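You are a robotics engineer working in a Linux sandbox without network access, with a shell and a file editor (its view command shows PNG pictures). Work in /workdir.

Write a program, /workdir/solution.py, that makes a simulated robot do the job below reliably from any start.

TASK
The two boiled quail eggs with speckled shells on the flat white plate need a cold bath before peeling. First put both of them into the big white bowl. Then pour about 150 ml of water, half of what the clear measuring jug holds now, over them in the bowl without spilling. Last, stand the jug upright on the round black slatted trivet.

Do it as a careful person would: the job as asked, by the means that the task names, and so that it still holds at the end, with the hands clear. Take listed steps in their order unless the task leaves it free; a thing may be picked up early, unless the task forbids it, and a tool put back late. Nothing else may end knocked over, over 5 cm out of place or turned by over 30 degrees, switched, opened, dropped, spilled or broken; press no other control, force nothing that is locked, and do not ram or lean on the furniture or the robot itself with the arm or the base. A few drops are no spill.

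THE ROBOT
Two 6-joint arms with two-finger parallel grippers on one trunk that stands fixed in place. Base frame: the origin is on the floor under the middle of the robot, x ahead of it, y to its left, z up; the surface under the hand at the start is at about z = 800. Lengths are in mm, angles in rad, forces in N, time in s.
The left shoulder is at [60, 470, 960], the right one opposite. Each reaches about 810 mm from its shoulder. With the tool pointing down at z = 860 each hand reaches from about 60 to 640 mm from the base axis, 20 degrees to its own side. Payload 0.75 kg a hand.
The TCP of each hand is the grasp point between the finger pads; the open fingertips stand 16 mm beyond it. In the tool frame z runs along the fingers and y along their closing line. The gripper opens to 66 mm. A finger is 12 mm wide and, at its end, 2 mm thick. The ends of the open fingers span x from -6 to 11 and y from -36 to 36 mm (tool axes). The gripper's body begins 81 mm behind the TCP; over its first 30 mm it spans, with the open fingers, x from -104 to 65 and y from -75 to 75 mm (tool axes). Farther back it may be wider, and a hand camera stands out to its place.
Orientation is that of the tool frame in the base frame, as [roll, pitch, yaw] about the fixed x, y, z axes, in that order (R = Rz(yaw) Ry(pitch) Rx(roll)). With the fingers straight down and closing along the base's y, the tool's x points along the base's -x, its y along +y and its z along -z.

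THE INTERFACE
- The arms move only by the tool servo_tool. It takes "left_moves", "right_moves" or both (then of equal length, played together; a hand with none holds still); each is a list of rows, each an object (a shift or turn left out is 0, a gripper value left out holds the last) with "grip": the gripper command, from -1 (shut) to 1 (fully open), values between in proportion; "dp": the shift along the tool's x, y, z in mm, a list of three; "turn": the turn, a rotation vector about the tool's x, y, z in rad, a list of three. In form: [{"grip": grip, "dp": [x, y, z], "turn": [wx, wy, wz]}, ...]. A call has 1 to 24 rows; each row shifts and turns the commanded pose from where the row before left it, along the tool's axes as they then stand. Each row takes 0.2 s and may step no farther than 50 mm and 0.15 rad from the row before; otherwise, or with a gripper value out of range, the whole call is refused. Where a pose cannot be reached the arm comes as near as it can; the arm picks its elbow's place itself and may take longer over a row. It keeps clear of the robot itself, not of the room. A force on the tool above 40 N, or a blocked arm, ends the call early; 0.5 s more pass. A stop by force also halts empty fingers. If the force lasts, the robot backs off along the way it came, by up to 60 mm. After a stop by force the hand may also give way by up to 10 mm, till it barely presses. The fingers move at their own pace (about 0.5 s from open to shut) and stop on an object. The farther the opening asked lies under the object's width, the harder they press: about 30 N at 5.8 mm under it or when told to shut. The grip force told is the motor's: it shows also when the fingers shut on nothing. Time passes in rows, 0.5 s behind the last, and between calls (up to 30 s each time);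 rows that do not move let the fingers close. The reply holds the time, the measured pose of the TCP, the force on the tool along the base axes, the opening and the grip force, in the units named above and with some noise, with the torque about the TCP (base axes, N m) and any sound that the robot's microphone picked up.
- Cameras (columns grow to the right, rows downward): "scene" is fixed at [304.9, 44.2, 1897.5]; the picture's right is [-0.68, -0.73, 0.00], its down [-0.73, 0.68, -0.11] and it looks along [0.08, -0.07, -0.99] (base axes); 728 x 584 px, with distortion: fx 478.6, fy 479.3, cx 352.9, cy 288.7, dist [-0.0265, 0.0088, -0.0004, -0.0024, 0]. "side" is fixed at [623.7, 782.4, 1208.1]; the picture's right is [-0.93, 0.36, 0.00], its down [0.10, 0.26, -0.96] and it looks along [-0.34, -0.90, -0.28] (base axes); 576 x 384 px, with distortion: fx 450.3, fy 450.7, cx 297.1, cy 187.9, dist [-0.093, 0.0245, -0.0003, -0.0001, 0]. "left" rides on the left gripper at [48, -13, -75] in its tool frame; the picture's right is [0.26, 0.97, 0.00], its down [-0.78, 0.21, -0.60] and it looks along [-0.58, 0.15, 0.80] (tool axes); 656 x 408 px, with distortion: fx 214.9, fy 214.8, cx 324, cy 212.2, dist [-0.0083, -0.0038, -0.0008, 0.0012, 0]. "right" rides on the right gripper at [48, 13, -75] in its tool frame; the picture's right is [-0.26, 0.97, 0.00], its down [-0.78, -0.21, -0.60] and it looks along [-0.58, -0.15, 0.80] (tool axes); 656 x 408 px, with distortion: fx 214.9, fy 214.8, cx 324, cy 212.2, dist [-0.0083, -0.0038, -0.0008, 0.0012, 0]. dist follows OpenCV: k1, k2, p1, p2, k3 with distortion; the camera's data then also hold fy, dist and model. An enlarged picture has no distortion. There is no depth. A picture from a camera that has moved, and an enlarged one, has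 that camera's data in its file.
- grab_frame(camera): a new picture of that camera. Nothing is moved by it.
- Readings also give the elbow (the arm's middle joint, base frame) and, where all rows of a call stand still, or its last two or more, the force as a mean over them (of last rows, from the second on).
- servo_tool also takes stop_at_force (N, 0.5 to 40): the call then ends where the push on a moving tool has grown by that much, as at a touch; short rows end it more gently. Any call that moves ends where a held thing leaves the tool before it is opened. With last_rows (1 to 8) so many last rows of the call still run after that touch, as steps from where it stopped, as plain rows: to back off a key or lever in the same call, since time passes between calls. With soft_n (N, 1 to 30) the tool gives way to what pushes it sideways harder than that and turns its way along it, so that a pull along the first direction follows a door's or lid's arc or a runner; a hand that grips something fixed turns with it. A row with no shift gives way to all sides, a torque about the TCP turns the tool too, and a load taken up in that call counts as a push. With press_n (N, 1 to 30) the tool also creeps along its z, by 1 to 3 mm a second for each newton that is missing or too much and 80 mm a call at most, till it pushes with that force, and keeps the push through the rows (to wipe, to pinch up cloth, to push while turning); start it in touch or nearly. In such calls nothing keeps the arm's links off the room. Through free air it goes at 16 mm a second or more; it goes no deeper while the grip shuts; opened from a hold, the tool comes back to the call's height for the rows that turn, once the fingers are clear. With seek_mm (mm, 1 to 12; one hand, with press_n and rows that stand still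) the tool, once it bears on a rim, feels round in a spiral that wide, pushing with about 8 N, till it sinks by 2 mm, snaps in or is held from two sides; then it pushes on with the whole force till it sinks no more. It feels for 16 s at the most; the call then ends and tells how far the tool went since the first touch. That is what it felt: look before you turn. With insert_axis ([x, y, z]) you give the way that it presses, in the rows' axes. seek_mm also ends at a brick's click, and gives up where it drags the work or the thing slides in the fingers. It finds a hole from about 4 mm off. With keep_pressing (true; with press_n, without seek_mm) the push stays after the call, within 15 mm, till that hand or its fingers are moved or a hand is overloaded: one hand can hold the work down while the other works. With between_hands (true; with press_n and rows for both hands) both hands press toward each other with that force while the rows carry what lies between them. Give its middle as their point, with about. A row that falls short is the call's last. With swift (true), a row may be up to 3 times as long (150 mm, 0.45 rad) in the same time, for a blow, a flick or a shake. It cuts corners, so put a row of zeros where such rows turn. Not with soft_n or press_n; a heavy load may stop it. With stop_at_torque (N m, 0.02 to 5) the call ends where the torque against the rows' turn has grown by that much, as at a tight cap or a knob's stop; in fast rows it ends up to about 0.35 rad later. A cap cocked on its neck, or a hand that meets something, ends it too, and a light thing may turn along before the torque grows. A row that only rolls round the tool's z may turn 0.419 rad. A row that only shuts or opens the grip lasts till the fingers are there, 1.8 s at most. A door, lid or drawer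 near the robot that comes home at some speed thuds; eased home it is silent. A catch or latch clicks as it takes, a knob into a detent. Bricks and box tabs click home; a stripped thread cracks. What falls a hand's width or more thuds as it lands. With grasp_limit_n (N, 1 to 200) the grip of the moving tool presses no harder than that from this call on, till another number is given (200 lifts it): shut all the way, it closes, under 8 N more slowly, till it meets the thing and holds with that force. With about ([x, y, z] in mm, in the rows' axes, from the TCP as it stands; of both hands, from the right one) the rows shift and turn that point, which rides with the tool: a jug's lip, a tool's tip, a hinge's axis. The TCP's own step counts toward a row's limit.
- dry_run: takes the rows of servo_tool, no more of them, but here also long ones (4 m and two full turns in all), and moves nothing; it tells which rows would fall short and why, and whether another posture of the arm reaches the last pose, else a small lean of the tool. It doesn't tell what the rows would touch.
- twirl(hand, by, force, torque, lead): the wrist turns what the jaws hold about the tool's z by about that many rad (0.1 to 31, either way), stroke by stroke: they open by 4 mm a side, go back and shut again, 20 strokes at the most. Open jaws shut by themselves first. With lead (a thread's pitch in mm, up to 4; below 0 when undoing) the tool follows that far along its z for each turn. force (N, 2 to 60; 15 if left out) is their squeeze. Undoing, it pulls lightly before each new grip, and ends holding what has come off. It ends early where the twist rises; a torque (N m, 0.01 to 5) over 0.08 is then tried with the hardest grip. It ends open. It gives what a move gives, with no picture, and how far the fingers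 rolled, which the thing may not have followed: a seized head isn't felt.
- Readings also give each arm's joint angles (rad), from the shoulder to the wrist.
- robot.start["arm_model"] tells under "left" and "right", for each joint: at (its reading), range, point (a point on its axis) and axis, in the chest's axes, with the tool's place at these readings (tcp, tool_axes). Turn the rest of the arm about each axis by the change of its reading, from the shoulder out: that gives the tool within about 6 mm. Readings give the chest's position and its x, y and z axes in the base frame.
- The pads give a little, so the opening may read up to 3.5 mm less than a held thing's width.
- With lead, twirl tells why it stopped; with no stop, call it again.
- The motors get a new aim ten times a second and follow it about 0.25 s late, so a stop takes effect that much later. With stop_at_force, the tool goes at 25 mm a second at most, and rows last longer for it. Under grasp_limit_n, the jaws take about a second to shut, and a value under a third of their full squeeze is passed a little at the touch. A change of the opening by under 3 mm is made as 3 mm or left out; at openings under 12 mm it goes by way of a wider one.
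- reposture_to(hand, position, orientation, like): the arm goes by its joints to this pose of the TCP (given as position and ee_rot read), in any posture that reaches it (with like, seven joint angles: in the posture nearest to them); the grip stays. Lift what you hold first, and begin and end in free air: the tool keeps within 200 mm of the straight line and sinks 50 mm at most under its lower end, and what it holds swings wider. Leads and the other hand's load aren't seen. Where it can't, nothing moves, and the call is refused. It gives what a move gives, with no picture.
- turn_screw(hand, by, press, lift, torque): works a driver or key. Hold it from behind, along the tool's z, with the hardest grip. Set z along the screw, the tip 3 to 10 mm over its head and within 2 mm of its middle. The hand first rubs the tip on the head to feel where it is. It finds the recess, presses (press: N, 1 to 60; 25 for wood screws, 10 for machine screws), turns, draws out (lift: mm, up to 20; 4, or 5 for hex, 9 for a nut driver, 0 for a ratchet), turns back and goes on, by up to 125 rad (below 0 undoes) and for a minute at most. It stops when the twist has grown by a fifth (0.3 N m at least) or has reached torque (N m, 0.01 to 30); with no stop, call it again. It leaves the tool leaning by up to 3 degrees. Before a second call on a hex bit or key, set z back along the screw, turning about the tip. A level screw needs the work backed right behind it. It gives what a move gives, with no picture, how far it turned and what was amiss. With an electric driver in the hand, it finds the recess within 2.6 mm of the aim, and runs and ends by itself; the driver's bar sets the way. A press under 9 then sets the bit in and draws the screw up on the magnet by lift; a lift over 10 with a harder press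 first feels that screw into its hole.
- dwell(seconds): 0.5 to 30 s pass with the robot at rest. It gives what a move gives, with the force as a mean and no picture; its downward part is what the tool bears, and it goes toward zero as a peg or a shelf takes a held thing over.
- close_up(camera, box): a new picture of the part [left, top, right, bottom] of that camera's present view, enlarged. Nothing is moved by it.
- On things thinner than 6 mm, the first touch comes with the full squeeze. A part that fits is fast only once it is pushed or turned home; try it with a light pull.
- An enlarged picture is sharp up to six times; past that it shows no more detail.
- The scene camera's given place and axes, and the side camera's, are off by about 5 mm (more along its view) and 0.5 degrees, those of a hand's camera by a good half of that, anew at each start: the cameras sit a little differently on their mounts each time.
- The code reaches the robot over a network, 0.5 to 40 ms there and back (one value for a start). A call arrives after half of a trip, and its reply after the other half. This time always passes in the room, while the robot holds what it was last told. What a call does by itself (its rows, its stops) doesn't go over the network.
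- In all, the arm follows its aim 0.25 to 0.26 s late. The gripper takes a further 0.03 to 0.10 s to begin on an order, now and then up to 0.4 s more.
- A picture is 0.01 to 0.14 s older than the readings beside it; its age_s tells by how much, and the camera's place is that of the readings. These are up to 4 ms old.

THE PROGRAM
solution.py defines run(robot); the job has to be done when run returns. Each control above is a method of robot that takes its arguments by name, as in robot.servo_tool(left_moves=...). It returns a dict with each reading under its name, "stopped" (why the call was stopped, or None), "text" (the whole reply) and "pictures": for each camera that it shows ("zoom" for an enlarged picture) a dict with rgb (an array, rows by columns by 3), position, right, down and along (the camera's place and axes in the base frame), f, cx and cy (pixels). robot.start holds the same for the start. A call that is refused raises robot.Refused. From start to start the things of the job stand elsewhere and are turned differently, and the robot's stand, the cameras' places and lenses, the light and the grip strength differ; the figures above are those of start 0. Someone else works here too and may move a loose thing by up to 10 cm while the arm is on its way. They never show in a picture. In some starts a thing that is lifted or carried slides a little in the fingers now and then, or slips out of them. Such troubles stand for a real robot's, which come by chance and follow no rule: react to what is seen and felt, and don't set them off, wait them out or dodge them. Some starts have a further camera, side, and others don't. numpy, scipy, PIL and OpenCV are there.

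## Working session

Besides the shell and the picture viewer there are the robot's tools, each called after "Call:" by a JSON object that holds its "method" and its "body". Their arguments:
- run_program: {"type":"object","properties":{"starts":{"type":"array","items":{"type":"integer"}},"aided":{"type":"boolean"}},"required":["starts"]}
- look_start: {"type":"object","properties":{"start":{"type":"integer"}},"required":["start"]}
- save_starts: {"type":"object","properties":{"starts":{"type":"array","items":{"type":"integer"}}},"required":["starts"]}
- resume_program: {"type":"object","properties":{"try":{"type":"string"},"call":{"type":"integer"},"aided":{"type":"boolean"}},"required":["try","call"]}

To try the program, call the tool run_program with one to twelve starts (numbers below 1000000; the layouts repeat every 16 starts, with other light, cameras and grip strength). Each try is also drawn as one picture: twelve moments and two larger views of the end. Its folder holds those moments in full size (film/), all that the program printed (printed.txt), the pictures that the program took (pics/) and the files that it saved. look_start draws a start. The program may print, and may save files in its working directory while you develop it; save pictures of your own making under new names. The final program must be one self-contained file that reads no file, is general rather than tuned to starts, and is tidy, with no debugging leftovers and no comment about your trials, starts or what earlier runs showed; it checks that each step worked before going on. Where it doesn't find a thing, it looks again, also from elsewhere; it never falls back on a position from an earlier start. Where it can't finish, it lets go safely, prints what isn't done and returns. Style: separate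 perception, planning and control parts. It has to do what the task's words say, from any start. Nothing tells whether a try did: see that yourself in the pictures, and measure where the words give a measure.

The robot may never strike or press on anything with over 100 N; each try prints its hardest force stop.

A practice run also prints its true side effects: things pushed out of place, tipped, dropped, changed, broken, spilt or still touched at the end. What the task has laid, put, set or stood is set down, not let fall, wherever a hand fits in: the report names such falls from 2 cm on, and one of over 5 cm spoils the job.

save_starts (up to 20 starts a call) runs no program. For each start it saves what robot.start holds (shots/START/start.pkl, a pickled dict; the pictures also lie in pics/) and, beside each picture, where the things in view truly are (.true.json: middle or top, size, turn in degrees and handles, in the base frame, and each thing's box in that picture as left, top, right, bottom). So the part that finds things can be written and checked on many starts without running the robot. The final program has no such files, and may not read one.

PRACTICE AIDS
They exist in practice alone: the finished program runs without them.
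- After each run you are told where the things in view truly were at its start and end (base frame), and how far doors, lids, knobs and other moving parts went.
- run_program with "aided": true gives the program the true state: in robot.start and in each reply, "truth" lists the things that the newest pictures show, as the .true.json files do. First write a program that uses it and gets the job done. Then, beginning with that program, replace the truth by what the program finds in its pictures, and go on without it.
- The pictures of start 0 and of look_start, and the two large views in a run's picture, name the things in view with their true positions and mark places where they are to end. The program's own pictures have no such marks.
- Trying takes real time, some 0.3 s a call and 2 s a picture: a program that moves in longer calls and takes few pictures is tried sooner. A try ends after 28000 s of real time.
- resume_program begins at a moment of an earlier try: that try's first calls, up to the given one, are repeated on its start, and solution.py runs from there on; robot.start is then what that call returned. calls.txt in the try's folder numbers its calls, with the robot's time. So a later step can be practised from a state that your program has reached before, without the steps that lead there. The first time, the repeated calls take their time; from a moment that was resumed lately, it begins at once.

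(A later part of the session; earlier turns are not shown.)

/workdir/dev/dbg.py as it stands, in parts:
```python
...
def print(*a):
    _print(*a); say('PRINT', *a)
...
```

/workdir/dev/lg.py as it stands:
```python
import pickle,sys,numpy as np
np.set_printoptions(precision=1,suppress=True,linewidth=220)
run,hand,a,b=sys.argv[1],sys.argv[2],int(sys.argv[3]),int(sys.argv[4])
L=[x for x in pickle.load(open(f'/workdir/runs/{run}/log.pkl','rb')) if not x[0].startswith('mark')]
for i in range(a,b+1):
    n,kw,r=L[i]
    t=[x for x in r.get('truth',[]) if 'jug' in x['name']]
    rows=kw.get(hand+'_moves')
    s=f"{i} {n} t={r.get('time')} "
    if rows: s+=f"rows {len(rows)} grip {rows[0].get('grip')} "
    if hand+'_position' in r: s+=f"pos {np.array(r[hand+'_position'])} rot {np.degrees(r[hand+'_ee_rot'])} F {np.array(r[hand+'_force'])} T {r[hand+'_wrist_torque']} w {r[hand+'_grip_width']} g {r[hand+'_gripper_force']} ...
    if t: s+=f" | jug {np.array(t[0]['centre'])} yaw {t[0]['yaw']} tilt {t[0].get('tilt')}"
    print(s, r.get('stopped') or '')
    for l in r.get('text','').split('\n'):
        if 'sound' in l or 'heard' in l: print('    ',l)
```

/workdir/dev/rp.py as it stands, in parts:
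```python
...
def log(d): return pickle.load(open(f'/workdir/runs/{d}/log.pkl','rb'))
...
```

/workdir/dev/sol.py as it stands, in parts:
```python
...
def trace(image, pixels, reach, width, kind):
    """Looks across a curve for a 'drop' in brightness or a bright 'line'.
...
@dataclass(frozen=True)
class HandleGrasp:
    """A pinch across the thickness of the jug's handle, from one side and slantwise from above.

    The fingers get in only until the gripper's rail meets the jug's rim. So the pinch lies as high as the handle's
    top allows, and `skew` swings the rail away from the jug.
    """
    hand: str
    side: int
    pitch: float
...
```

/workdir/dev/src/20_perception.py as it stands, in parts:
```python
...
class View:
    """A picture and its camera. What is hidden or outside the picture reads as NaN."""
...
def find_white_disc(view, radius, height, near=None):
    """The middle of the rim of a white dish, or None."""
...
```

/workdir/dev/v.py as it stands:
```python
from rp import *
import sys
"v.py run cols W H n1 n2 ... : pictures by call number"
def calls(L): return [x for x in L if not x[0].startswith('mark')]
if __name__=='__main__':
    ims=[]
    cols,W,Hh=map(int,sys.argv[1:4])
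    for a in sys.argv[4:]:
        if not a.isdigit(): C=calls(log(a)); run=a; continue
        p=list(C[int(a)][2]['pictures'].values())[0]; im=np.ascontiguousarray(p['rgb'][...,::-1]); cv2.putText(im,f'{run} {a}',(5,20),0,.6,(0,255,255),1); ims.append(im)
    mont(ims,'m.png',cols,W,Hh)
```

```bash
cd /workdir/dev; for s in 407 409 413; do echo == $s; grep -n "" ../runs/054_start$s/trace.txt | sed -n '/PLAN/,$p' | grep -v "content\|bowl moved" | cut -d: -f2- | cut -c1-170 | sed 's/HandleGrasp//' | awk '/water/{w=w" "$3; next} {if(w){print "   water"w; w=""}; print}' | head -90; done
```

```text
== 407
[71] PLAN 1.25 (hand='right', side=1, pitch=0.87, skew=0.12, flip=False) pour 15 rest [ 587. -108.  818.] 30 h 935.0
[74]   error right [-6.2 12.   6.1] [ 1.8 -4.2  2.3] at [ 188. -207. 1085.]
[75]   reach [ 266. -217. 1024.] miss [ 2.1  0.7 -6.6] [-1.   0.1 -0.3] lag [ 2.  1. -5.] w 28.1
[77]   reach [ 266. -217.  934.] miss [-1.  -0.5  1.9] [0.1 0.1 0.1] lag [-0. -1. -5.] w 28.1
[78]   let go at [ 331. -309.  800.] lag [-0. -1. -5.] 
[81]   reach [ 266. -217.  934.] miss [-0.3  1.9 -0.8] [ 0.3  0.  -0. ] lag [-0.  3.  5.] w 28.1
[82]   reach [ 266. -217.  984.] miss [ 1.  -0.9  1.9] [-0.3  0.1 -0.3] lag [1. 3. 7.] w 28.1
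[82] PRINT Looking again, because the jug is not to be seen where it was.
[90] SURVEY bowl [363. -42. 898.] plate [374. 197. 818.] trivet [ 587. -108.  818.] jug [ 331. -309.  800.] -80 eggs [array([379., -69.]), array([345., -24.])] cups 1
[90] PLAN 2.45 (hand='right', side=1, pitch=0.87, skew=0.12, flip=False) pour 15 rest [ 587. -108.  818.] 30 h 935.0
[93]   error right [-6.8 11.9  6.1] [ 1.4 -4.1  2.7] at [ 187. -208. 1085.]
[94]   reach [ 266. -218. 1024.] miss [ 0.7  0.8 -6.8] [-1.   0.1 -0.1] lag [ 1.  1. -5.] w 28.1
[96]   reach [ 266. -218.  934.] miss [-0.8 -1.4  0.9] [-0.   0.1  0.3] lag [-2. -2. -6.] w 28.1
[97]   error right [-14.8  19.1   5.6] [ 1.4 -3.   4.9] at [ 259. -209.  933.]
[99]   reach [ 266. -218.  934.] miss [0.1 1.  1.8] [ 0.3 -0.1  0. ] lag [ 0. -3. -3.] w 28.1
[100]   error right [-15.8  19.3   5.2] [ 1.2 -2.8  5.5] at [ 265. -218.  932.]
[103]   reach [ 306. -216.  901.] miss [0.4 0.1 0.5] [ 0.4 -0.4  0.2] lag [ 2.  2. -2.] w 28.1
[105]   closed 9.7
[107]   reach [ 315. -215.  893.] miss [-0.  -0.1 -0.7] [-0.2 -0.2 -0. ] lag [ 1.  2. -3.] w 16.9
[109]   closed 9.7
[110]   reach [ 315. -215.  928.] miss [ 2.7  3.4 -0.5] [ 0.1 -1.1  1. ] lag [ 2.  3. 12.] w 9.7
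[111]    STOP stopped in row 5 (right hand): the held thing left the tool; the commanded pose is now the measured one
[111] PRINT Looking again, because the right arm was stopped.
[119] SURVEY bowl [363. -42. 898.] plate [374. 197. 818.] trivet [ 587. -108.  818.] jug [ 328. -289.  800.] -113 eggs [array([379., -69.]), array([345., -24.])] cups 1
[119] PLAN 4.14 (hand='right', side=-1, pitch=0.87, skew=0.0, flip=False) pour 135 rest [ 587. -108.  818.] 80 h 935.0
[122]   error right [-12.8   5.4 -10.8] [-3.5 -2.7  0.8] at [ 398. -215. 1013.]
[123]   reach [ 411. -221. 1024.] miss [-0.1 -1.6  1.4] [ 0.2 -0.  -0.2] lag [-0. -1.  1.] w 28.1
[125]   reach [ 411. -221.  934.] miss [-0.6  0.1 -1.3] [-0.2 -0.   0. ] lag [-1. -2. -3.] w 28.1
[126]   error right [-16.1   3.7 -12.1] [-3.1 -2.7  2.3] at [ 408. -223.  934.]
[129]   reach [ 374. -205.  901.] miss [0.8 0.1 1.7] [-0.1 -0.1 -0.1] lag [-0.  0. 12.] w 28.1
[131]   closed 9.7
[133]   reach [ 366. -202.  893.] miss [-0.1  0.4 -0.6] [0.  0.  0.1] lag [-1.  0. 12.] w 16.6
[135]   closed 9.4
[136]   reach [ 366. -202.  928.] miss [0.7 0.3 2.4] [-0.5 -1.2 -0.7] lag [ 1.  0. 14.] w 9.4
   water 0
[140]   before [-16.1   3.8 -12.1] [-3.1 -2.7  2.3]
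[141]   held [-16.1   3.8 -12.1] [-3.1 -2.7  2.3] 
   water 0 0 0 0 0 0 0 0 0 0 0 0
[179] PRINT Looking again, because the bowl is not seen to fill.
[180]   reach [ 494. -174. 1028.] miss [  3.5   0.5 -15. ] [ 1.3 -0.  -1.5] lag [ 3.  0. 12.] w 9.7
[182]   follow_up False  
[182] PLAN ON 0.51 (hand='right', side=-1, pitch=0.87, skew=0.0, flip=False) pour 135 rest [ 587. -108.  818.] 80 h 935.0
   water 58
[184]   before [-16.1   3.8 -12.1] [-3.1 -2.7  2.3]
[185]   held [-16.1   3.8 -12.1] [-3.1 -2.7  2.3] 
   water 58 59 58 59 58 58 58 58 59 64 81 102 108 117 123 132 138 139 142 149 149
[248]   follow_up False  
[251]   reach [ 571. -202.  956.] miss [-0.3  0.4 -1.9] [-0.2  0.2  0.1] lag [ 0. -0.  1.] w 9.4
[253]   follow_up False  
[253]   before [-16.1   3.8 -12.1] [-3.1 -2.7  2.3]
[254]   foot [-14.8  29.1 -12.1] [-3.1 -2.7  2.3] 
[257]   reach [ 571. -202.  943.] miss [0.4 0.1 4.7] [ 0.4 -0.3 -0.2] lag [ 2. -3. 26.] w 9.4
[267]   let go at [ 598. -104.  820.] lag [ 2. -3.  0.] 
[270]   reach [ 525. -195.  946.] miss [-1.2 -0.6 -0.4] [-0.3  0.1  0.1] lag [-3. -3. 14.] w 28.4
[271]   reach [ 525. -195.  996.] miss [2.7 2.  6.4] [ 0.9 -0.4 -0. ] lag [-1. -1. 19.] w 28.4
   water 150
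[277] SURVEY bowl [363. -42. 898.] plate [374. 197. 818.] trivet [ 587. -108.  818.] jug [ 585. -109.  818.] 92 eggs [] cups 1
[277] PRINT Done, with about 150 of 303 ml in the bowl.
== 409
[72] PLAN 5.33 (hand='right', side=1, pitch=1.08, skew=-0.1, flip=True) pour 15 rest [613.  29. 818.] -10 h 935.0
[76]   error right [-19.2   1.7   7. ] [-1.8  2.6  2.5] at [ 246. -237.  988.]
[77]   reach [ 266. -240.  980.] miss [ 1.4 -0.6 -5.8] [-0.7  0.8 -0.4] lag [ 1. -1. -5.] w 28.1
[79]   reach [ 266. -240.  930.] miss [-0.2 -0.6  0.1] [-0.3 -0.1  0.1] lag [-1. -1. -6.] w 28.1
[80]   let go at [ 372. -237.  800.] lag [-1. -1. -6.] 
[83]   reach [ 266. -240.  930.] miss [ 2.3 -0.4 -3.4] [-0.3 -0.2 -0.4] lag [4. 0. 1.] w 28.1
[84]   reach [ 266. -240.  980.] miss [-0.1  0.3  2.1] [-0.1 -0.2  0.1] lag [4. 0. 3.] w 28.1
[84] PRINT Looking again, because the jug is not to be seen where it was.
[92] SURVEY bowl [366.  67. 898.] plate [376. 307. 818.] trivet [613.  29. 818.] jug [ 372. -237.  800.] -30 eggs [array([370.,  91.]), array([354.,  46.])] cups 2
[92] PLAN 5.82 (hand='right', side=1, pitch=1.08, skew=-0.1, flip=False) pour 15 rest [613.  29. 818.] -10 h 935.0
[95]   error right [ -2.1  10.2 -11.8] [-2.8 -1.4 -0.6] at [ 234. -294. 1065.]
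[96]   reach [ 266. -240. 1020.] miss [ 2.1  1.7 -7. ] [-0.6  0.9 -0.5] lag [ 2.  1. -6.] w 28.1
[98]   reach [ 266. -240.  930.] miss [-0.7 -1.5  1.6] [-0.1 -0.2  0.2] lag [-1. -1. -5.] w 28.1
[99]   error right [-14.5  14.9  -9.4] [-1.3 -0.4  2. ] at [ 255. -234.  931.]
[101]   reach [ 266. -240.  930.] miss [1.  0.2 0.5] [-0.2  0.1 -0.1] lag [ 4. -1. -3.] w 28.1
[102]   error right [-14.4  16.8 -10.5] [-1.4 -0.5  1.2] at [ 266. -238.  929.]
[105]   reach [ 286. -198.  906.] miss [0.4 0.3 1.1] [ 0.2 -0.1 -0.1] lag [ 3.  1. -2.] w 28.1
[107]   closed 10.0
[109]   reach [ 290. -189.  900.] miss [-0.6 -0.9 -0.4] [-0.2 -0.   0. ] lag [ 2.  1. -3.] w 17.0
[111]   closed 9.6
[112]   reach [ 290. -189.  935.] miss [ 2.9  2.2 -0.2] [-0.  -2.9  0.8] lag [ 2.  2. 12.] w 9.6
   water 0
[115]   before [-14.4  16.8 -10.5] [-1.4 -0.5  1.2]
[116]   held [-10.   11.6 -10.5] [-1.4 -0.5  1.2] 
   water 0 0 0 0 0 0 0 0 0 0 52 53 55 67 130 131 155 154
[171]   follow_up False  
[174]   reach [519.  45. 963.] miss [-0.2 -1.5 -0.8] [-0.5  0.1 -0.1] lag [ 2. -3. -0.] w 9.6
[176]   follow_up False  
[176]   before [-10.   11.6 -10.5] [-1.4 -0.5  1.2]
[177]   foot [  0.4  17.  -10.5] [-1.4 -0.5  1.2] 
[180]   reach [519.  45. 950.] miss [ 0.  -0.9  8. ] [-0.3 -0.1 -0.2] lag [ 1. -1. 26.] w 9.6
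[188]   let go at [618.  36. 822.] lag [ 1. -1. -0.] 
[191]   reach [514. -10. 945.] miss [-0.3 -1.9  1.5] [-0.2 -0.2  0. ] lag [ 2. -3. 19.] w 27.4
[192]   reach [514. -10. 995.] miss [ 1.2 -0.6  6.5] [ 0.3 -0.8 -0.3] lag [ 3. -4. 24.] w 27.4
   water 155
[197] SURVEY bowl [366.  65. 898.] plate [376. 307. 818.] trivet [614.  30. 818.] jug [606.  38. 818.] -5 eggs [] cups 2
[197] PRINT Done, with about 155 of 288 ml in the bowl.
== 413
[75] PLAN 4.82 (hand='right', side=1, pitch=0.96, skew=0.12, flip=False) pour None rest [369. -65. 800.] 0 h 935.0
[79]   error right [14.3  1.6  0.7] [-0.3 -2.2  0.8] at [ 282.  -25. 1074.]
[80]   reach [ 336.  -50. 1023.] miss [ 2.2 -1.9  9.2] [ 1.6 -0.5  0.3] lag [ 2. -2.  7.] w 28.0
[82]   reach [336. -50. 933.] miss [-1.4  3.1  2.5] [ 0.1  0.2 -0.1] lag [-0.  3.  3.] w 28.0
[83]   error right [12.2  4.3  4. ] [-1.2 -2.4  2.1] at [335. -51. 934.]
[86]   reach [376. -65. 903.] miss [-0.3 -0.2  0.3] [0.2 0.1 0.2] lag [ 0.  1. -0.] w 28.0
[88]   closed 10.0
[90]   reach [385. -68. 896.] miss [-0.7 -0.5 -0.6] [-0.1  0.1 -0. ] lag [-0.  0. -1.] w 17.0
[92]   closed 10.0
[93]   reach [385. -68. 931.] miss [ 0.8  4.  11.5] [ 1.5 -0.5  0.9] lag [ 1.  3. 21.] w 9.5
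[94]    STOP stopped in row 10 (right hand): the held thing left the tool; the commanded pose is now the measured one
[94] PRINT Looking again, because the right arm was stopped.
[102] SURVEY bowl [384. 145. 898.] plate [395. 394. 818.] trivet [703. 121. 818.] jug [399. -75. 800.] -173 eggs [array([383., 171.]), array([371., 131.])] cups 2
[102] PLAN 10.68 TURN right 135 to 52 at [ 405. -131.  936.]
[105]   error right [14.4 -1.4 -1.7] [-1.  -1.4 -0. ] at [ 416. -135. 1010.]
[107]   reach [ 405. -131.  974.] miss [-0.4 -0.   1.8] [ 0.  -0.2  0.1] lag [-2.  1.  2.] w 40.0
[110]   reach [ 405. -131.  936.] miss [ 0.5 -0.5 -0.5] [-0.1  0.  -0.3] lag [-2. -0. -8.] w 40.0
[112]   closed 4.0
[116]   reach [ 354.  -40. 1006.] miss [-1.   1.4 -2.2] [ 0.3 -0.1  0.5] lag [-1.  1.  6.] w 40.0
[124] SURVEY bowl [384. 145. 898.] plate [395. 394. 818.] trivet [703. 121. 818.] jug [397. -77. 800.] 51 eggs [array([383., 171.]), array([371., 131.])] cups 2
[124] PLAN 4.39 (hand='right', side=1, pitch=0.96, skew=0.12, flip=False) pour None rest [354. -63. 800.] 0 h 935.0
[127]   error right [ 21.4 -11.9  -4. ] [ 0.4 -0.4  1.3] at [ 441. -253. 1077.]
[128]   reach [ 373. -188. 1023.] miss [-3.3  4.   7.2] [ 0.4 -0.9  0.3] lag [-3.  3.  6.] w 29.0
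[130]   reach [ 373. -188.  933.] miss [ 1.1 -1.3 -2.2] [-0.4  0.4 -0.1] lag [-1.  1. -7.] w 29.0
[131]   error right [14.6 -8.5 -5.3] [ 0.6 -0.2  2.5] at [ 365. -184.  934.]
[134]   reach [ 343. -157.  903.] miss [-0.1  0.1  0.3] [-0.1  0.  -0. ] lag [-3.  1. -7.] w 29.0
[136]   closed 10.0
[138]   reach [ 336. -150.  896.] miss [-0.8 -0.1  0.2] [ 0.2 -0.3  0.2] lag [-4.  1. -7.] w 17.0
[140]   closed 8.8
[143]   reach [ 333. -147.  893.] miss [-2.5  0.2 -0.5] [-0.5  0.1  0.5] lag [-8.  2. -8.] w 16.8
[145]   closed 8.5
[146]   reach [ 336. -150.  931.] miss [1.8 2.5 4.8] [ 2.  -2.2  0.1] lag [ 1.  2. 16.] w 8.5
[149]   follow_up False  
[152]   reach [259. -63. 941.] miss [-2.5  0.5 -3.7] [-0.   0.6  1. ] lag [-2.  1. -3.] w 6.8
[154]   follow_up False  
[154]   before [14.5 -8.6 -5.3] [ 0.6 -0.2  2.5]
[155]   foot [  1.7 -27.4  -5.3] [ 0.6 -0.2  2.5] 
[157]   reach [259. -63. 928.] miss [0.5 0.2 1. ] [ 0.6  0.2 -0.4] lag [0. 5. 2.] w 6.8
[168]   let go at [360. -53. 799.] lag [ 0.  5. -3.] 
[171]   reach [ 256. -110.  928.] miss [-0.2 -0.4 -0.6] [-0.1  0.2  0.2] lag [-1. -1.  5.] w 27.8
[172]   reach [ 256. -110.  978.] miss [2.8 3.  4.5] [ 0.4 -0.8 -0. ] lag [1. 2. 8.] w 27.8
[179] SURVEY bowl [384. 145. 898.] plate [395. 394. 818.] trivet [703. 121. 818.] jug [366. -55. 800.] -19 eggs [array([383., 171.]), array([371., 132.])] cups 2
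[179] PLAN 2.64 (hand='left', side=-1, pitch=0.96, skew=0.0, flip=True) pour -15 rest [703. 121. 818.] 20 h 873.0
[183]   error left [12.3 -4.6 -2.5] [-0.6 -0.4  2.7] at [304.  20. 982.]
[184]   reach [293.  26. 983.] miss [-3.9  1.7  4.3] [-0.5 -0.1 -0.1] lag [-3.  1.  3.] w 27.8
[186]   reach [293.  26. 933.] miss [ 0.6  0.6 -1.3] [0.1 0.3 0. ] lag [-1.  2. -3.] w 27.8
[187]   error left [12.8 -5.2 -4. ] [-0.3 -0.9  2. ] at [293.  25. 933.]
[190]   reach [279. -14. 903.] miss [0.7 0.3 0.5] [ 0.1  0.  -0.1] lag [ 1. -2.  3.] w 27.8
[192]   closed 9.8
[194]   reach [276. -24. 896.] miss [-0.  -0.9 -0.1] [ 0.   0.3 -0.1] lag [ 1. -3.  3.] w 16.5
[196]   closed 9.0
[197]   reach [276. -24. 931.] miss [ 0.5 -1.9 17.4] [-3.1 -2.2 -0.1] lag [ 0. -1. 26.] w 9.2
   water 0
[200]   before [11.8 -4.8 -4. ] [-0.3 -0.9  2. ]
[201]   held [16.2 -6.9 -4. ] [-0.3 -0.9  2. ] 
   water 0 0 0 0 0 0 0 0 54 53 57 67 125 133 145 145
[248]   follow_up False  
[252]   reach [614.  89. 959.] miss [0.4 0.2 0.8] [ 0.4 -0.3 -0.1] lag [ 5.  2. 12.] w 8.5
[254]   follow_up False  
[254]   before [16.2 -6.9 -4. ] [-0.3 -0.9  2. ]
[255]   foot [ 9.6  7.6 -4. ] [-0.3 -0.9  2. ] 
[257]   reach [614.  89. 946.] miss [-1.  -0.5  1.1] [-0.4 -0.1 -0.2] lag [ 3.  0. 13.] w 8.5
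[268]   let go at [711. 115. 818.] lag [3. 0. 0.] 
[271]   reach [598. 136. 945.] miss [-2.1  1.2  2. ] [-0.2 -0.3  0.2] lag [-1.  3. 24.] w 28.5
[272]   reach [598. 136. 995.] miss [0.6 0.2 6.6] [-0.1 -1.3  0.1] lag [-1.  3. 26.] w 28.5
   water 147
[279] SURVEY bowl [384. 145. 898.] plate [395. 394. 818.] trivet [703. 121. 818.] jug [710. 113. 818.] 21 eggs [] cups 2
[279] PRINT Done, with about 147 of 280 ml in the bowl.
```

```bash
cd /workdir/dev; cat > ww.py <<'E'
"widths while the jug is held"
from v import *
import glob
for d in sorted(sum((glob.glob(f'/workdir/runs/{b}_start*') for b in sys.argv[1:]),[])):
    run=d.split('/')[-1]; L=log(run); out=[]; hand=None; last=None
    plans=[l.split('HandleGrasp')[-1].split(')')[0] for l in open(d+'/trace.txt') if 'PLAN ' in l and 'PLAN ON' not in l]
    for n,kw,r in L:
        if n=='servo_tool' and kw.get('grasp_limit_n')==200:
            hand=[k for k in kw if k.endswith('_moves')][0][:-6]; out.append('|'); last=None; continue
        if hand and 'left_position' in r:
            w=r[hand+'_grip_width']
            if w>15: hand=None; continue
            if last is None: out.append(f"({r[hand+'_gripper_force']:.0f}N)")
            if last is None or abs(w-last)>.25: out.append(str(w)); last=w
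            if r.get('stopped'): out.append('STOP')
    print(run,' '.join(out),'   ',[''.join(c for c in p if c in '-.0123456789,TF') for p in plans])
E
python ww.py 054 037
```

```text
037_start231 | (24N) 9.9 10.5 9.9 9.5     [',1,0.87,0.0,F']
037_start320 | (33N) 9.6     [',1,0.87,0.0,T']
037_start323 | (33N) 9.6 9.2     [',1,0.87,0.0,F']
037_start324 | (22N) 9.6 10.6 10.2 9.9 9.6     [',-1,0.87,0.0,F']
037_start326 | (29N) 9.5 9.9 9.5 9.2     [',-1,0.87,0.0,F']
037_start327 | (33N) 9.8 9.4 9.1 8.8     [',1,0.87,0.0,F']
037_start329 | (33N) 9.8 9.4 9.8 9.4     [',1,0.96,0.12,T']
037_start330 | (33N) 9.5 9.2 8.5     [',-1,0.87,0.0,F']
037_start331 | (21N) 9.9 10.5 10.2 9.9 9.5 9.2     [',1,0.87,0.0,F']
037_start332 | (22N) 9.5 10.3 0.0 STOP | (22N) 9.9 10.3 10.6 11.0 9.9 9.5     [',1,1.08,0.12,F', ',1,0.96,0.0,F']
037_start333 | (30N) 9.9 9.6 9.9 9.6 | (30N) 9.9 9.6 9.3 9.6 9.3 9.0 8.6 8.3     [',1,0.96,0.0,F', ',-1,0.87,0.12,F']
037_start337 | (21N) 9.7 10.5 10.0 9.7 | (21N) 9.7 10.5 10.8 10.5 10.0 9.7 10.0 9.7     [',1,0.87,0.0,F', ',-1,0.87,0.0,F']
054_start400 | (30N) 9.9 | (30N) 9.3 9.0     [',1,0.87,0.12,T']
054_start401 | (21N) 10.1 | (22N) 10.1 | (21N) 10.1 | (21N) 9.3 8.9     [',1,0.96,0.12,F', ',-1,1.08,0.12,T']
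054_start402 | (33N) 10.1 | (33N) 8.7 | (33N) 7.0 6.5     [',1,0.87,0.12,T']
054_start403 | (24N) 9.9 | (24N) 9.9 10.2 9.9 9.6     [',1,0.87,0.12,F']
054_start404 | (33N) 9.5 | (33N) 9.8 9.5 9.2 9.5 9.2     [',-1,0.96,0.12,F']
054_start405 | (33N) 9.6 | (33N) 9.8 | (33N) 9.4 | (34N) 9.1 9.4     [',-1,0.96,0.12,F', ',-1,0.96,0.0,F']
054_start407 | (33N) 9.7 | (33N) 9.7 0.0 STOP | (33N) 9.7 | (33N) 9.4 9.7 9.4     [',1,0.87,0.12,F', ',1,0.87,0.12,F', ',-1,0.87,0.0,F']
054_start409 | (33N) 10.0 | (33N) 9.6     [',1,1.08,-0.1,T', ',1,1.08,-0.1,F']
054_start410 | (32N) 9.0 | (33N) 9.7     [',-1,0.96,0.12,F']
054_start412 | (33N) 9.9 | (33N) 9.2     [',1,1.08,0.0,T']
054_start413 | (33N) 10.0 | (33N) 10.0 9.5 0.0 STOP | (33N) 10.0 | (33N) 8.8 | (33N) 8.5 8.2 6.8 | (33N) 9.8 | (33N) 9.0 8.5     [',1,0.96,0.12,F', '10210.68T13552405.-131.936.', ',1,0.96,0.12,F', ',-1,0.96,0.0,T']
054_start414 | (33N) 9.7 | (34N) 9.7 8.9     [',-1,0.96,0.12,F']
```

View /workdir/runs/054_start413/film.png

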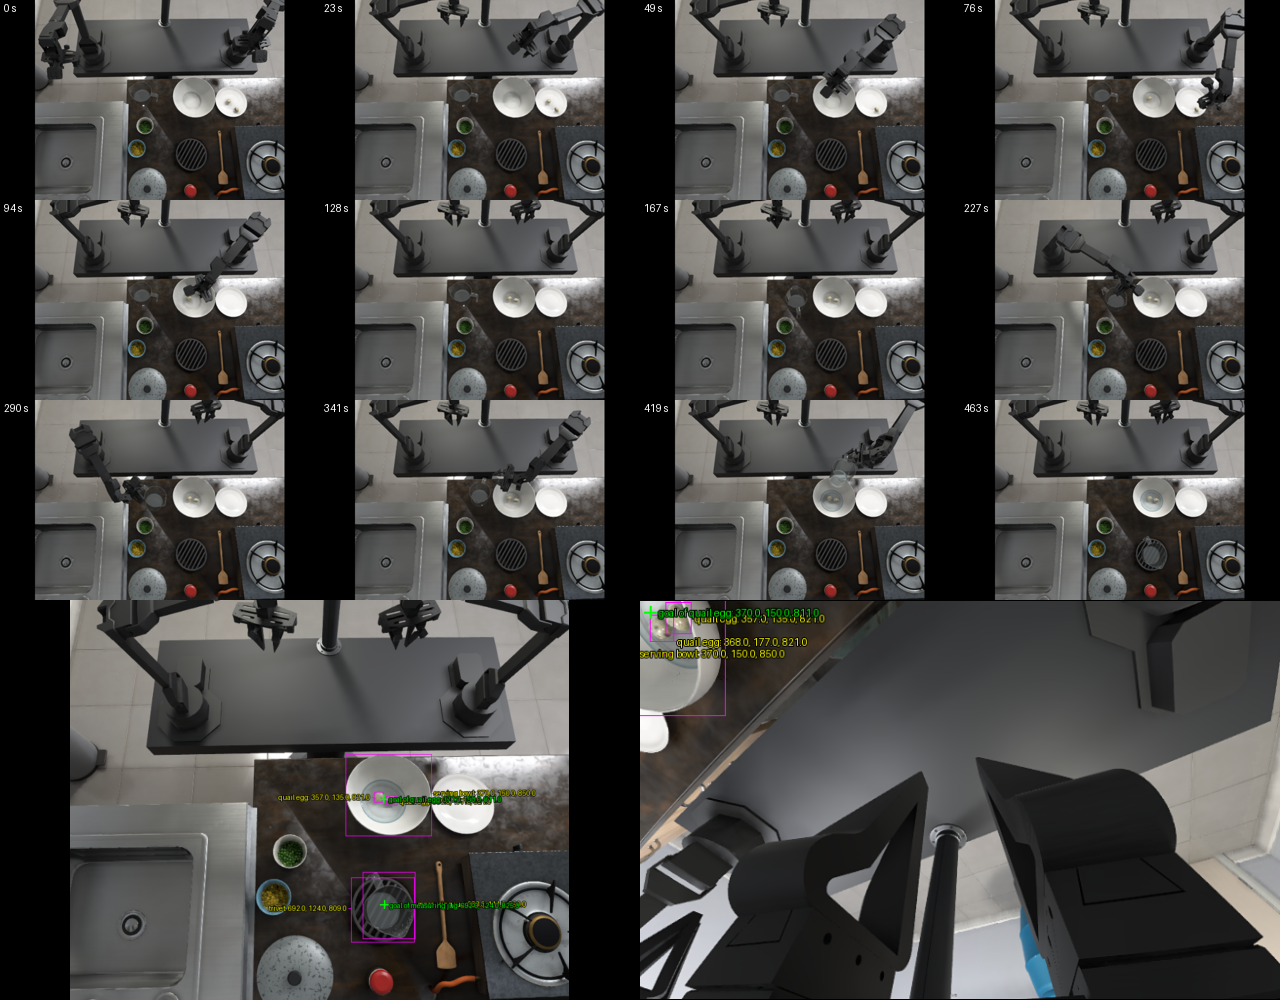

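```bash
cd /workdir/dev; cat > bw.py <<'E'
"bowl position through a run"
from v import *
run=sys.argv[1]; L=log(run); b=None; i=-1
for n,kw,r in L:
    if n=='mark:survey': b=kw['world']['bowl']
    if n.startswith('mark'): continue
    i+=1
    if n=='grab_frame' and kw['camera']=='scene' and b is not None:
        f=S.find_white_disc(S.View(r['pictures']['scene']),S.BOWL_RADIUS,S.BOWL_RIM,near=b); print(i,None if f is None else f.round(1))
    if n=='close_up' and b is not None and i>int(sys.argv[2]):
        f=S.find_white_disc(S.View(r['pictures']['zoom']),S.BOWL_RADIUS,S.BOWL_RIM,near=b)
        if f is not None: print(i,'zoom',f.round(1))
E
python bw.py 054_start409 100 2>&1 | tail -40; python lg.py 054_start409 right 112 192 | cut -c1-170 | grep -v close_up | head -70; grep -n "def water_in_bowl" -A45 src/20_perception.py
```

```text
27 [366.1  66.9 898.5]
37 [366.1  66.9 898.5]
58 [366.   66.9 898.5]
67 [366.1  66.9 898.5]
87 [366.1  66.9 898.5]
115 zoom [366.5  67.2 898.5]
120 zoom [366.7  67.3 898.5]
123 zoom [366.7  67.3 898.5]
126 zoom [366.9  67.3 898.5]
129 zoom [366.9  67.3 898.5]
132 zoom [366.9  67.3 898.5]
135 zoom [366.9  67.3 898.5]
138 zoom [366.8  67.3 898.5]
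141 zoom [366.9  67.3 898.5]
144 zoom [366.9  67.3 898.5]
147 zoom [366.9  67.3 898.5]
150 zoom [366.9  67.3 898.5]
152 zoom [366.9  67.3 898.5]
155 zoom [366.8  67.3 898.5]
158 zoom [367.   67.3 898.5]
161 zoom [367.   67.4 898.5]
163 zoom [367.   67.4 898.5]
166 zoom [367.   67.4 898.5]
169 zoom [366.4  67.3 898.5]
170 [365.8  66.8 898.5]
175 [366.1  66.8 898.5]
194 [365.7  65.3 898.5]
197 zoom [366.4  65.6 898.5]
112 servo_tool t=173.2 rows 9 grip None pos [ 301.5 -207.8  945.6] rot [-177.    61.2 -114. ] F [  7.   -0.5 -13.6] T [0.54, 0.33, 0.27] w 9.6 g 33.5 
113 servo_tool t=176.4 rows 13 grip None pos [ 304.7 -205.2 1043.3] rot [-172.2   62.1 -108.9] F [  1.6   3.4 -12.1] T [0.22, 0.23, -0.33] w 9.6 g 32.4 
114 servo_tool t=180.5 rows 18 grip None pos [ 203.2    0.  1055. ] rot [-166.5   61.   -58.9] F [ -8.9 -13.   -7.8] T [-0.01, 0.34, -0.33] w 9.6 g 33.5 
117 servo_tool t=182.4 rows 6 grip None pos [ 189.4    6.4 1084.8] rot [155.9  61.8 -91. ] F [ -9.9 -12.5  -8.6] T [0.03, 0.27, -0.34] w 9.6 g 32.7 
118 servo_tool t=184.2 rows 6 grip None pos [ 200.7    8.  1105.7] rot [ 126.9   53.6 -115.7] F [-11.  -13.1  -7.7] T [-0.11, -0.09, -0.24] w 9.6 g 32.8 
119 servo_tool t=186.1 rows 7 grip None pos [ 224.3   14.8 1097.7] rot [ 108.6   41.  -129.4] F [-12.4 -13.4  -6.7] T [-0.15, -0.2, -0.32] w 9.6 g 33.2 
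121 servo_tool t=186.9 rows 1 grip None pos [ 226.4   16.1 1098.8] rot [ 107.1   39.9 -130.2] F [-13.4 -12.2  -7.3] T [-0.14, -0.2, -0.31] w 9.6 g 32.9 
122 dwell t=189.2 pos [ 227.1   16.7 1099.2] rot [ 107.    39.9 -130.3] F [-10.8 -11.1  -6.7] T [-0.13, -0.17, -0.3] w 9.6 g 33.2 
124 servo_tool t=190.0 rows 1 grip None pos [ 229.2   17.1 1097.9] rot [ 105.9   38.4 -130.8] F [-12.3 -11.4  -6.6] T [-0.16, -0.21, -0.33] w 9.6 g 32.8 
125 dwell t=192.3 pos [ 229.6   17.2 1098.3] rot [ 105.8   38.4 -130.9] F [-10.9  -9.7  -5.8] T [-0.16, -0.19, -0.29] w 9.6 g 32.5 
127 servo_tool t=193.2 rows 1 grip None pos [ 231.6   17.6 1098.2] rot [ 105.3   37.3 -131.1] F [-12.7 -12.2  -6.9] T [-0.17, -0.21, -0.31] w 9.6 g 33.0 
128 dwell t=195.5 pos [ 232.4   18.1 1098.4] rot [ 105.2   37.4 -131.1] F [-11.1 -10.4  -6.3] T [-0.11, -0.18, -0.29] w 9.6 g 33.1 
130 servo_tool t=196.3 rows 1 grip None pos [ 234.6   18.4 1096.7] rot [ 103.9   36.4 -131.8] F [-12.2 -10.5  -5.9] T [-0.18, -0.25, -0.26] w 9.6 g 33.0 
131 dwell t=198.6 pos [ 235.    18.5 1096.8] rot [ 103.8   36.2 -132. ] F [-3.9 -3.8 -3.7] T [-0.12, -0.06, 0.17] w 9.6 g 33.0 
133 servo_tool t=199.4 rows 1 grip None pos [ 238.1   18.9 1096.2] rot [ 103.3   35.  -132.2] F [-12.5 -12.5  -6. ] T [-0.17, -0.22, -0.34] w 9.6 g 32.7 
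134 dwell t=201.8 pos [ 238.5   19.3 1096.5] rot [ 103.1   35.  -132.3] F [-12. -11.  -6.] T [-0.16, -0.28, -0.29] w 9.6 g 32.5 
136 servo_tool t=202.6 rows 1 grip None pos [ 241.1   20.  1095.9] rot [ 102.2   33.6 -132.7] F [-13.5 -13.8  -6.1] T [-0.16, -0.26, -0.36] w 9.6 g 33.1 
137 dwell t=204.9 pos [ 242.2   20.3 1095.9] rot [ 102.1   33.6 -132.8] F [-11.7 -10.1  -6.4] T [-0.12, -0.24, -0.31] w 9.6 g 32.6 
139 servo_tool t=205.8 rows 1 grip None pos [ 244.4   21.4 1094.6] rot [ 101.1   32.6 -133.4] F [-13.9 -12.3  -6.5] T [-0.22, -0.29, -0.33] w 9.6 g 32.9 
140 dwell t=208.1 pos [ 244.7   21.5 1094.8] rot [ 101.    32.5 -133.4] F [-9.2 -9.1 -4.6] T [-0.18, -0.17, -0.22] w 9.6 g 33.3 
142 servo_tool t=208.9 rows 1 grip None pos [ 246.7   22.2 1096.2] rot [ 100.3   31.3 -133.7] F [-14.1 -12.6  -5.5] T [-0.07, -0.13, -0.42] w 9.6 g 33.5 
143 dwell t=211.2 pos [ 247.2   22.5 1096.6] rot [ 100.3   31.3 -133.7] F [-11.9 -11.6  -4.8] T [-0.07, -0.08, -0.32] w 9.6 g 32.7 
145 servo_tool t=212.1 rows 1 grip None pos [ 249.4   23.4 1095.7] rot [  99.4   30.6 -134.2] F [-8.9 -9.2 -3.3] T [-0.16, -0.23, -0.2] w 9.6 g 32.7 
146 dwell t=214.4 pos [ 250.4   23.6 1096.1] rot [  99.1   30.5 -134.4] F [-6.4 -6.7 -4.6] T [-0.12, -0.16, 0.04] w 9.6 g 33.7 
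148 servo_tool t=215.2 rows 1 grip None pos [ 252.4   24.4 1094.9] rot [  98.3   29.  -134.7] F [-14.4 -12.9  -6. ] T [-0.19, -0.27, -0.35] w 9.6 g 33.2 
149 dwell t=217.5 pos [ 252.9   24.3 1095.6] rot [  98.2   29.  -134.8] F [-12.2 -11.3  -3.8] T [-0.21, -0.27, -0.3] w 9.6 g 32.8 
151 dwell t=219.9 pos [ 253.2   24.4 1095.8] rot [  98.2   29.1 -134.8] F [-10.2  -9.8  -3.9] T [-0.18, -0.26, -0.26] w 9.6 g 33.1 
153 servo_tool t=220.7 rows 1 grip None pos [ 255.6   25.1 1094.9] rot [  97.7   28.  -134.9] F [-14.3 -12.9  -5.1] T [-0.19, -0.28, -0.36] w 9.6 g 33.1 
154 dwell t=223.1 pos [ 256.7   25.3 1094.7] rot [  97.6   28.  -134.9] F [-12.3  -9.9  -3.9] T [-0.19, -0.24, -0.37] w 9.6 g 32.9 
156 servo_tool t=223.8 rows 1 grip None pos [ 259.9   26.  1094.6] rot [  96.7   26.8 -135.3] F [-14.4 -13.7  -5.2] T [-0.21, -0.26, -0.36] w 9.6 g 33.1 
157 dwell t=226.2 pos [ 260.3   26.2 1095.1] rot [  96.6   26.9 -135.3] F [-12.6 -12.2  -4.5] T [-0.21, -0.27, -0.29] w 9.6 g 33.0 
159 servo_tool t=227.0 rows 1 grip None pos [ 262.8   27.5 1093.5] rot [  95.8   25.7 -135.9] F [-14.3 -12.7  -5.1] T [-0.12, -0.19, -0.35] w 9.6 g 33.0 
160 dwell t=229.3 pos [ 263.3   27.4 1093.9] rot [  95.7   25.6 -135.9] F [-11.8 -11.1  -3.4] T [-0.07, -0.21, -0.29] w 9.6 g 33.4 
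162 dwell t=231.7 pos [ 263.6   27.5 1094.1] rot [  95.7   25.6 -135.9] F [-10.2  -8.3  -3.1] T [-0.09, -0.22, -0.27] w 9.6 g 32.6 
164 servo_tool t=232.5 rows 1 grip None pos [ 263.6   26.9 1094.1] rot [  95.6   25.2 -135.8] F [-11.8 -10.9  -3.6] T [-0.17, -0.3, -0.36] w 9.6 g 33.1 
165 dwell t=234.8 pos [ 263.8   27.1 1094.2] rot [  95.6   25.3 -135.8] F [-10.1  -8.3  -2.4] T [-0.2, -0.3, -0.33] w 9.6 g 33.2 
167 servo_tool t=240.2 rows 24 grip None pos [ 200.7   11.2 1048.2] rot [-179.6   62.8  -70.1] F [11.2 14.5 -3.8] T [-0.18, 0.43, 0.42] w 9.6 g 33.3 
168 servo_tool t=241.0 rows 1 grip None pos [ 202.1   11.8 1043.4] rot [-173.7   62.7  -65.2] F [10.4 13.2 -3.6] T [-0.07, 0.54, 0.37] w 9.6 g 33.1 
170 grab_frame t=None  
172 servo_tool t=246.7 rows 24 grip None pos [ 525.7   34.6 1053.4] rot [-169.9   64.   -86.3] F [-24.1 -16.5  -8.1] T [0.3, 0.18, -0.27] w 9.6 g 33.3 
173 servo_tool t=248.0 rows 4 grip None pos [ 527.7   34.7 1021.6] rot [-169.4   63.8  -86.1] F [2.9 2.4 3. ] T [-0.17, 0.48, 0.38] w 9.6 g 33.1 
174 servo_tool t=249.4 rows 4 grip None pos [529.6  35.4 974.2] rot [-170.    62.9  -86.6] F [2.7 0.9 2.9] T [-0.02, 0.49, 0.42] w 9.6 g 32.8 
175 grab_frame t=None  
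178 servo_tool t=250.9 rows 3 grip None pos [519.6  26.5 932.6] rot [-174.2   60.8  -90.4] F [21.  12.9 -6.4] T [-0.05, 0.48, 0.39] w 9.6 g 32.9 
179 servo_tool t=252.0 rows 3 grip None pos [519.   27.6 945. ] rot [-172.6   61.5  -89.3] F [  6.2   4.8 -11.4] T [0.05, 0.16, -0.22] w 9.6 g 33.3 
180 servo_tool t=252.7 rows 1 grip None pos [519.   29.4 952.4] rot [-170.5   62.7  -86.9] F [23.7 16.4 -8.4] T [-0.03, 0.39, 0.34] w 9.6 g 32.6 
181 servo_tool t=257.3 rows 20 grip None pos [518.   29.3 945.9] rot [-165.6   64.   -82.4] F [1.8 0.4 1.8] T [0.02, 0.45, 0.41] w 9.6 g 32.7 
182 servo_tool t=258.2 rows 2 grip None pos [518.   29.2 943.8] rot [-165.2   64.1  -82.1] F [ 3.5 -0.1  2.8] T [-0.07, 0.44, 0.46] w 9.6 g 33.0 
183 servo_tool t=259.1 rows 2 grip None pos [517.8  29.6 939.8] rot [-165.2   64.1  -82.1] F [-0.3 -1.6  2.2] T [-0.04, 0.44, 0.45] w 9.6 g 32.8 
184 servo_tool t=260.1 rows 2 grip None pos [517.8  29.5 937.9] rot [-165.    64.2  -81.8] F [2.9 1.2 2.6] T [0.01, 0.43, 0.49] w 9.6 g 32.9 
185 servo_tool t=261.0 rows 2 grip None pos [517.9  29.6 932.9] rot [-164.9   64.2  -81.7] F [3.2 1.  1.7] T [0.0, 0.46, 0.43] w 9.6 g 32.9 
186 servo_tool t=261.9 rows 2 grip None pos [517.7  29.7 929.5] rot [-164.9   64.2  -81.8] F [3.7 1.  3.6] T [-0.02, 0.43, 0.45] w 9.6 g 32.9 
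187 servo_tool t=262.9 rows 2 grip None pos [518.5  30.  928.8] rot [-163.6   64.4  -80.7] F [-1.6 -2.   4.4] T [-0.17, 0.28, 0.36] w 9.6 g 32.8 
188 servo_tool t=263.8 rows 2 grip None pos [518.5  30.4 928.5] rot [-162.8   64.5  -79.8] F [ 1.6 -0.3  5.2] T [-0.16, 0.3, 0.33] w 9.6 g 32.9 
189 servo_tool t=264.7 rows 1 grip -0.1515151515151515 pos [518.6  30.2 927.4] rot [-161.2   64.2  -78.2] F [ 0.7 -1.   4.4] T [-0.02, 0.1, 0.44] w 27.4 g 0.0 
190 servo_tool t=266.1 rows 4 grip None pos [513.6   3.9 927.2] rot [-171.4   64.7  -87.5] F [18.  14.3 -6.1] T [-0.05, -0.11, -0.42] w 27.4 g 0.0 
191 servo_tool t=267.6 rows 5 grip None pos [513.6 -25.3 954.4] rot [-175.    66.1  -90.5] F [17.2 12.7 -5.5] T [-0.07, -0.18, -0.37] w 27.4 g 0.0 
192 servo_tool t=268.7 rows 3 grip None pos [512.1 -26.6 999.4] rot [-176.5   65.6  -91.5] F [-0.6  1.4 -8.8] T [0.04, -0.13, -0.4] w 27.4 g 0.0 
365:def water_in_bowl(view, bowl):
366-    """How much water a close picture shows in the bowl, by its bluish disc; None if the bowl is not in that place."""
367-    fit = fit_curves(view, lambda v: [circle(bowl + v, BOWL_RADIUS)], ['drop'],
368-                     (0, 0, 0), (8, 8, 15), (8, 5, 3, 3), 1.2, 0.2)
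369-    middle = bowl + fit.values
370-    if fit.matched() < 0.3 or span(level_with(view, middle, BOWL_RIM), bowl) > 6:
371-        return None
372-    radii = np.arange(46, 96, 0.25)
373-    depth = BOWL_RIM - np.interp(radii, *np.transpose(BOWL_PROFILE))
374-    pixels = view.project(middle + radii[:, None] * direction(angles(180))[:, None] - depth[:, None] * UP)
375-    tone, cyan = sample(view.tone, pixels), sample(blur(view.cyan, 1.0), pixels)
376-    cyan = cyan[tone[:, radii > 60].min(1) > np.nanpercentile(tone, 90) - 0.9]
377-    if len(cyan) < 40:
378-        return None
379-    tint = np.median(cyan - cyan[:, -20:].mean(1, keepdims=True), axis=0)
380-    drop = tint[:-10] - tint[10:]
381-    if drop.max() < 0.018:
382-        return 0.0
383-    edge = crest(radii[5:-5], drop, 12)
384-    band, pool = np.interp([edge - 1.7, edge - 11], radii, tint)
385-    rippled = edge > 62.5 and band < 1.35 * pool
386-    return float(np.interp(edge + MENISCUS * rippled, *np.transpose(BOWL_CONTENT)))
387-
388-
389-HAND_SPREAD = np.array([15, 15, 12, 0.06, 0.06, 0.04])
390-WRIST_SPREAD = np.array([1.5, 1.5, 1.5, 0.008, 0.008, 0.008])
391-SEAT_SPREAD = np.array([2.5, 2, 3, 0.006, 0.006, 0.006])
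392-
393-
394-def hand_error(values, pivot):
395-    """The motion from where a hand is thought to be to where it is: a shift and a turn about a point."""
396-    return shifted(turned_about(pivot, rotation(values[3:6])), values[:3])
397-
398-
399-def likely_shifts(view, curves, kinds, reach, count=4):
400-    """The shifts of the camera, up to `reach`, that best lay the curves on edges of the picture, as (score, shift)."""
401-    scale, tone, step = view.pixels_per_mm(curves[0].mean(0)), view.tone, reach / 9
402-    down, right = np.gradient(blur(tone, 0.7 * step * scale) * scale * step / 0.06)
403-    sharp = np.clip((blur(tone, 0.7 * scale) - blur(tone, 2 * scale)) / 0.04, 0, 1)
404-    ridge = blur(cv2.dilate(np.nan_to_num(sharp), np.ones((3, 3))), scale)
405-    ridge[np.isnan(sharp)] = np.nan
406-    ridge -= 1.5 * np.nanmean(ridge)
407-    shifts = step * np.array(list(itertools.product(range(-9, 10), range(-9, 10), range(-6, 7))))
408-    score = -0.004 * (shifts / step ** 2 * shifts).sum(1)
409-    for curve, kind in zip(curves, kinds):
410-        pixels, normals = view.project(curve[::2] - shifts[:, None]), normals_of(view.project(curve))[::2]
```

```bash
cd /workdir/dev; cat > pt.py <<'E'
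import sys,glob,re,numpy as np
for d in sorted(sum((glob.glob(f'/workdir/runs/{b}_start*') for b in sys.argv[1:]),[])):
    T=open(d+'/trace.txt').read().split('\n'); i=[k for k,l in enumerate(T) if ' held ' in l and 'STOP' not in l][0]; w=[]
    for l in T[i+1:]:
        m=re.search(r'  water (\d+)',l)
        if not m: break
        w.append(int(m.group(1)))
    t=.9; prev=0; out=[]
    for x in w:
        out.append((round(t,3),x)); miss=150-x
        if miss>3*(x-prev) and miss>=4: t+=np.clip(.3*miss/1000,.008,.025)
        prev=x
    f=next((o for o in out if o[1]),None); print(d[-12:],'first',f and (float(f[0]),f[1]),'end',float(out[-1][0]),w)
E
python pt.py 054 037 036
```

```text
036_start221 first (1.125, 52) end 1.216 [0, 0, 0, 0, 0, 0, 0, 0, 0, 52, 52, 55, 57, 118, 127, 138, 140, 141, 148, 150]
036_start228 first (1.125, 49) end 1.184 [0, 0, 0, 0, 0, 0, 0, 0, 0, 49, 50, 86, 94, 109, 118, 132, 135, 140, 147, 150, 152, 154, 155, 156]
036_start230 first (1.125, 44) end 1.208 [0, 0, 0, 0, 0, 0, 0, 0, 0, 44, 53, 57, 61, 124, 129, 148, 150]Traceback (most recent call last):
  File "/workdir/dev/pt.py", line 3, in <module>
    T=open(d+'/trace.txt').read().split('\n'); i=[k for k,l in enumerate(T) if ' held ' in l and 'STOP' not in l][0]; w=[]
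                                                 ~~~~~~~~~~~~~~~~~~~~~~~~~~~~~~~~~~~~~~~~~~~~~~~~~~~~~~~~~~~~~~~~^^^
IndexError: list index out of range
```

```bash
cd /workdir/dev; python pt.py 054 037; sed -i 's/\]\[0\]; w=\[\]/]; w=[]\n    if not i: continue\n    i=i[0]/' pt.py; python pt.py 036 | tail -8
```

```text
037_start231 first (1.1, 54) end 1.174 [0, 0, 0, 0, 0, 0, 0, 0, 54, 56, 57, 70, 126, 143, 145, 148, 150, 152]
037_start320 first (1.15, 55) end 1.223 [0, 0, 0, 0, 0, 0, 0, 0, 0, 0, 55, 55, 59, 73, 130, 137, 152, 153]
037_start323 first (1.075, 50) end 1.172 [0, 0, 0, 0, 0, 0, 0, 50, 53, 58, 60, 76, 129, 138, 154, 154]
037_start324 first (1.075, 54) end 1.172 [0, 0, 0, 0, 0, 0, 0, 54, 54, 55, 64, 76, 125, 142, 145]
037_start326 first (1.0, 47) end 1.097 [0, 0, 0, 0, 47, 52, 54, 59, 75, 139, 143, 158, 159]
037_start327 first (1.15, 47) end 1.233 [0, 0, 0, 0, 0, 0, 0, 0, 0, 0, 47, 52, 55, 64, 123, 129, 150, 149]
037_start329 first (1.15, 42) end 1.248 [0, 0, 0, 0, 0, 0, 0, 0, 0, 0, 42, 47, 53, 58, 73, 128, 150, 152]
037_start330 first (1.1, 51) end 1.197 [0, 0, 0, 0, 0, 0, 0, 0, 51, 52, 54, 62, 77, 133, 138, 156, 156]
037_start331 first (1.1, 49) end 1.198 [0, 0, 0, 0, 0, 0, 0, 0, 49, 54, 54, 56, 72, 128, 134, 151, 152]
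037_start332 first (1.175, 48) end 1.258 [0, 0, 0, 0, 0, 0, 0, 0, 0, 0, 0, 48, 52, 54, 66, 130, 133, 155, 156]
037_start333 first (1.05, 43) end 1.15 [0, 0, 0, 0, 0, 0, 43, 47, 52, 56, 62, 122, 129, 146, 146]
037_start337 first (1.125, 52) end 1.223 [0, 0, 0, 0, 0, 0, 0, 0, 0, 52, 53, 54, 58, 74, 135, 152, 153]
054_start400 first (1.125, 52) end 1.208 [0, 0, 0, 0, 0, 0, 0, 0, 0, 52, 54, 56, 59, 128, 130, 147, 149, 150]
054_start401 first (1.125, 53) end 1.2 [0, 0, 0, 0, 0, 0, 0, 0, 0, 53, 55, 59, 67, 132, 140, 154, 154]
054_start402 first (1.075, 53) end 1.148 [0, 0, 0, 0, 0, 0, 0, 53, 54, 57, 72, 124, 135, 151, 152]
054_start403 first (1.075, 53) end 1.156 [0, 0, 0, 0, 0, 0, 0, 53, 53, 55, 74, 125, 131, 138, 154, 155]
054_start404 first (1.075, 53) end 1.165 [0, 0, 0, 0, 0, 0, 0, 53, 53, 57, 71, 126, 130, 132, 152, 154]
054_start405 first (1.075, 25) end 1.197 [0, 0, 0, 0, 0, 0, 0, 25, 49, 57, 61, 78, 132, 141, 152, 153]
054_start407 first None end 1.175 [0, 0, 0, 0, 0, 0, 0, 0, 0, 0, 0, 0]
054_start409 first (1.15, 52) end 1.233 [0, 0, 0, 0, 0, 0, 0, 0, 0, 0, 52, 53, 55, 67, 130, 131, 155, 154]
054_start410 first (1.175, 54) end 1.248 [0, 0, 0, 0, 0, 0, 0, 0, 0, 0, 0, 54, 55, 58, 74, 127, 145, 147]
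054_start412 first (1.125, 47) end 1.208 [0, 0, 0, 0, 0, 0, 0, 0, 0, 47, 54, 56, 60, 126, 130, 147, 149]
054_start413 first (1.1, 54) end 1.175 [0, 0, 0, 0, 0, 0, 0, 0, 54, 53, 57, 67, 125, 133, 145, 145]
054_start414 first (1.1, 48) end 1.198 [0, 0, 0, 0, 0, 0, 0, 0, 48, 53, 54, 59, 72, 131, 154, 157]
036_start232 first (1.1, 49) end 1.183 [0, 0, 0, 0, 0, 0, 0, 0, 49, 52, 58, 59, 119, 130, 132, 146, 149, 150]
036_start233 first (1.075, 46) end 1.175 [0, 0, 0, 0, 0, 0, 0, 46, 49, 54, 59, 68, 130, 138, 155, 155]
036_start234 first (1.1, 51) end 1.194 [0, 0, 0, 0, 0, 0, 0, 0, 51, 53, 58, 76, 77, 136, 140, 143, 156, 158]
036_start235 first (1.1, 56) end 1.205 [0, 0, 0, 0, 0, 0, 0, 0, 56, 56, 58, 59, 75, 136, 145, 146, 164, 164]
036_start236 first (1.1, 47) end 1.183 [0, 0, 0, 0, 0, 0, 0, 0, 47, 51, 53, 54, 121, 123, 145, 147, 149, 150]
036_start238 first (1.175, 52) end 1.257 [0, 0, 0, 0, 0, 0, 0, 0, 0, 0, 0, 52, 55, 56, 69, 125, 129, 139, 153, 154]
036_start239 first (1.1, 51) end 1.183 [0, 0, 0, 0, 0, 0, 0, 0, 51, 54, 57, 61, 119, 128, 144, 145, 146]
036_start241 first (1.1, 47) end 1.198 [0, 0, 0, 0, 0, 0, 0, 0, 47, 49, 56, 58, 73, 130, 147, 148]
```

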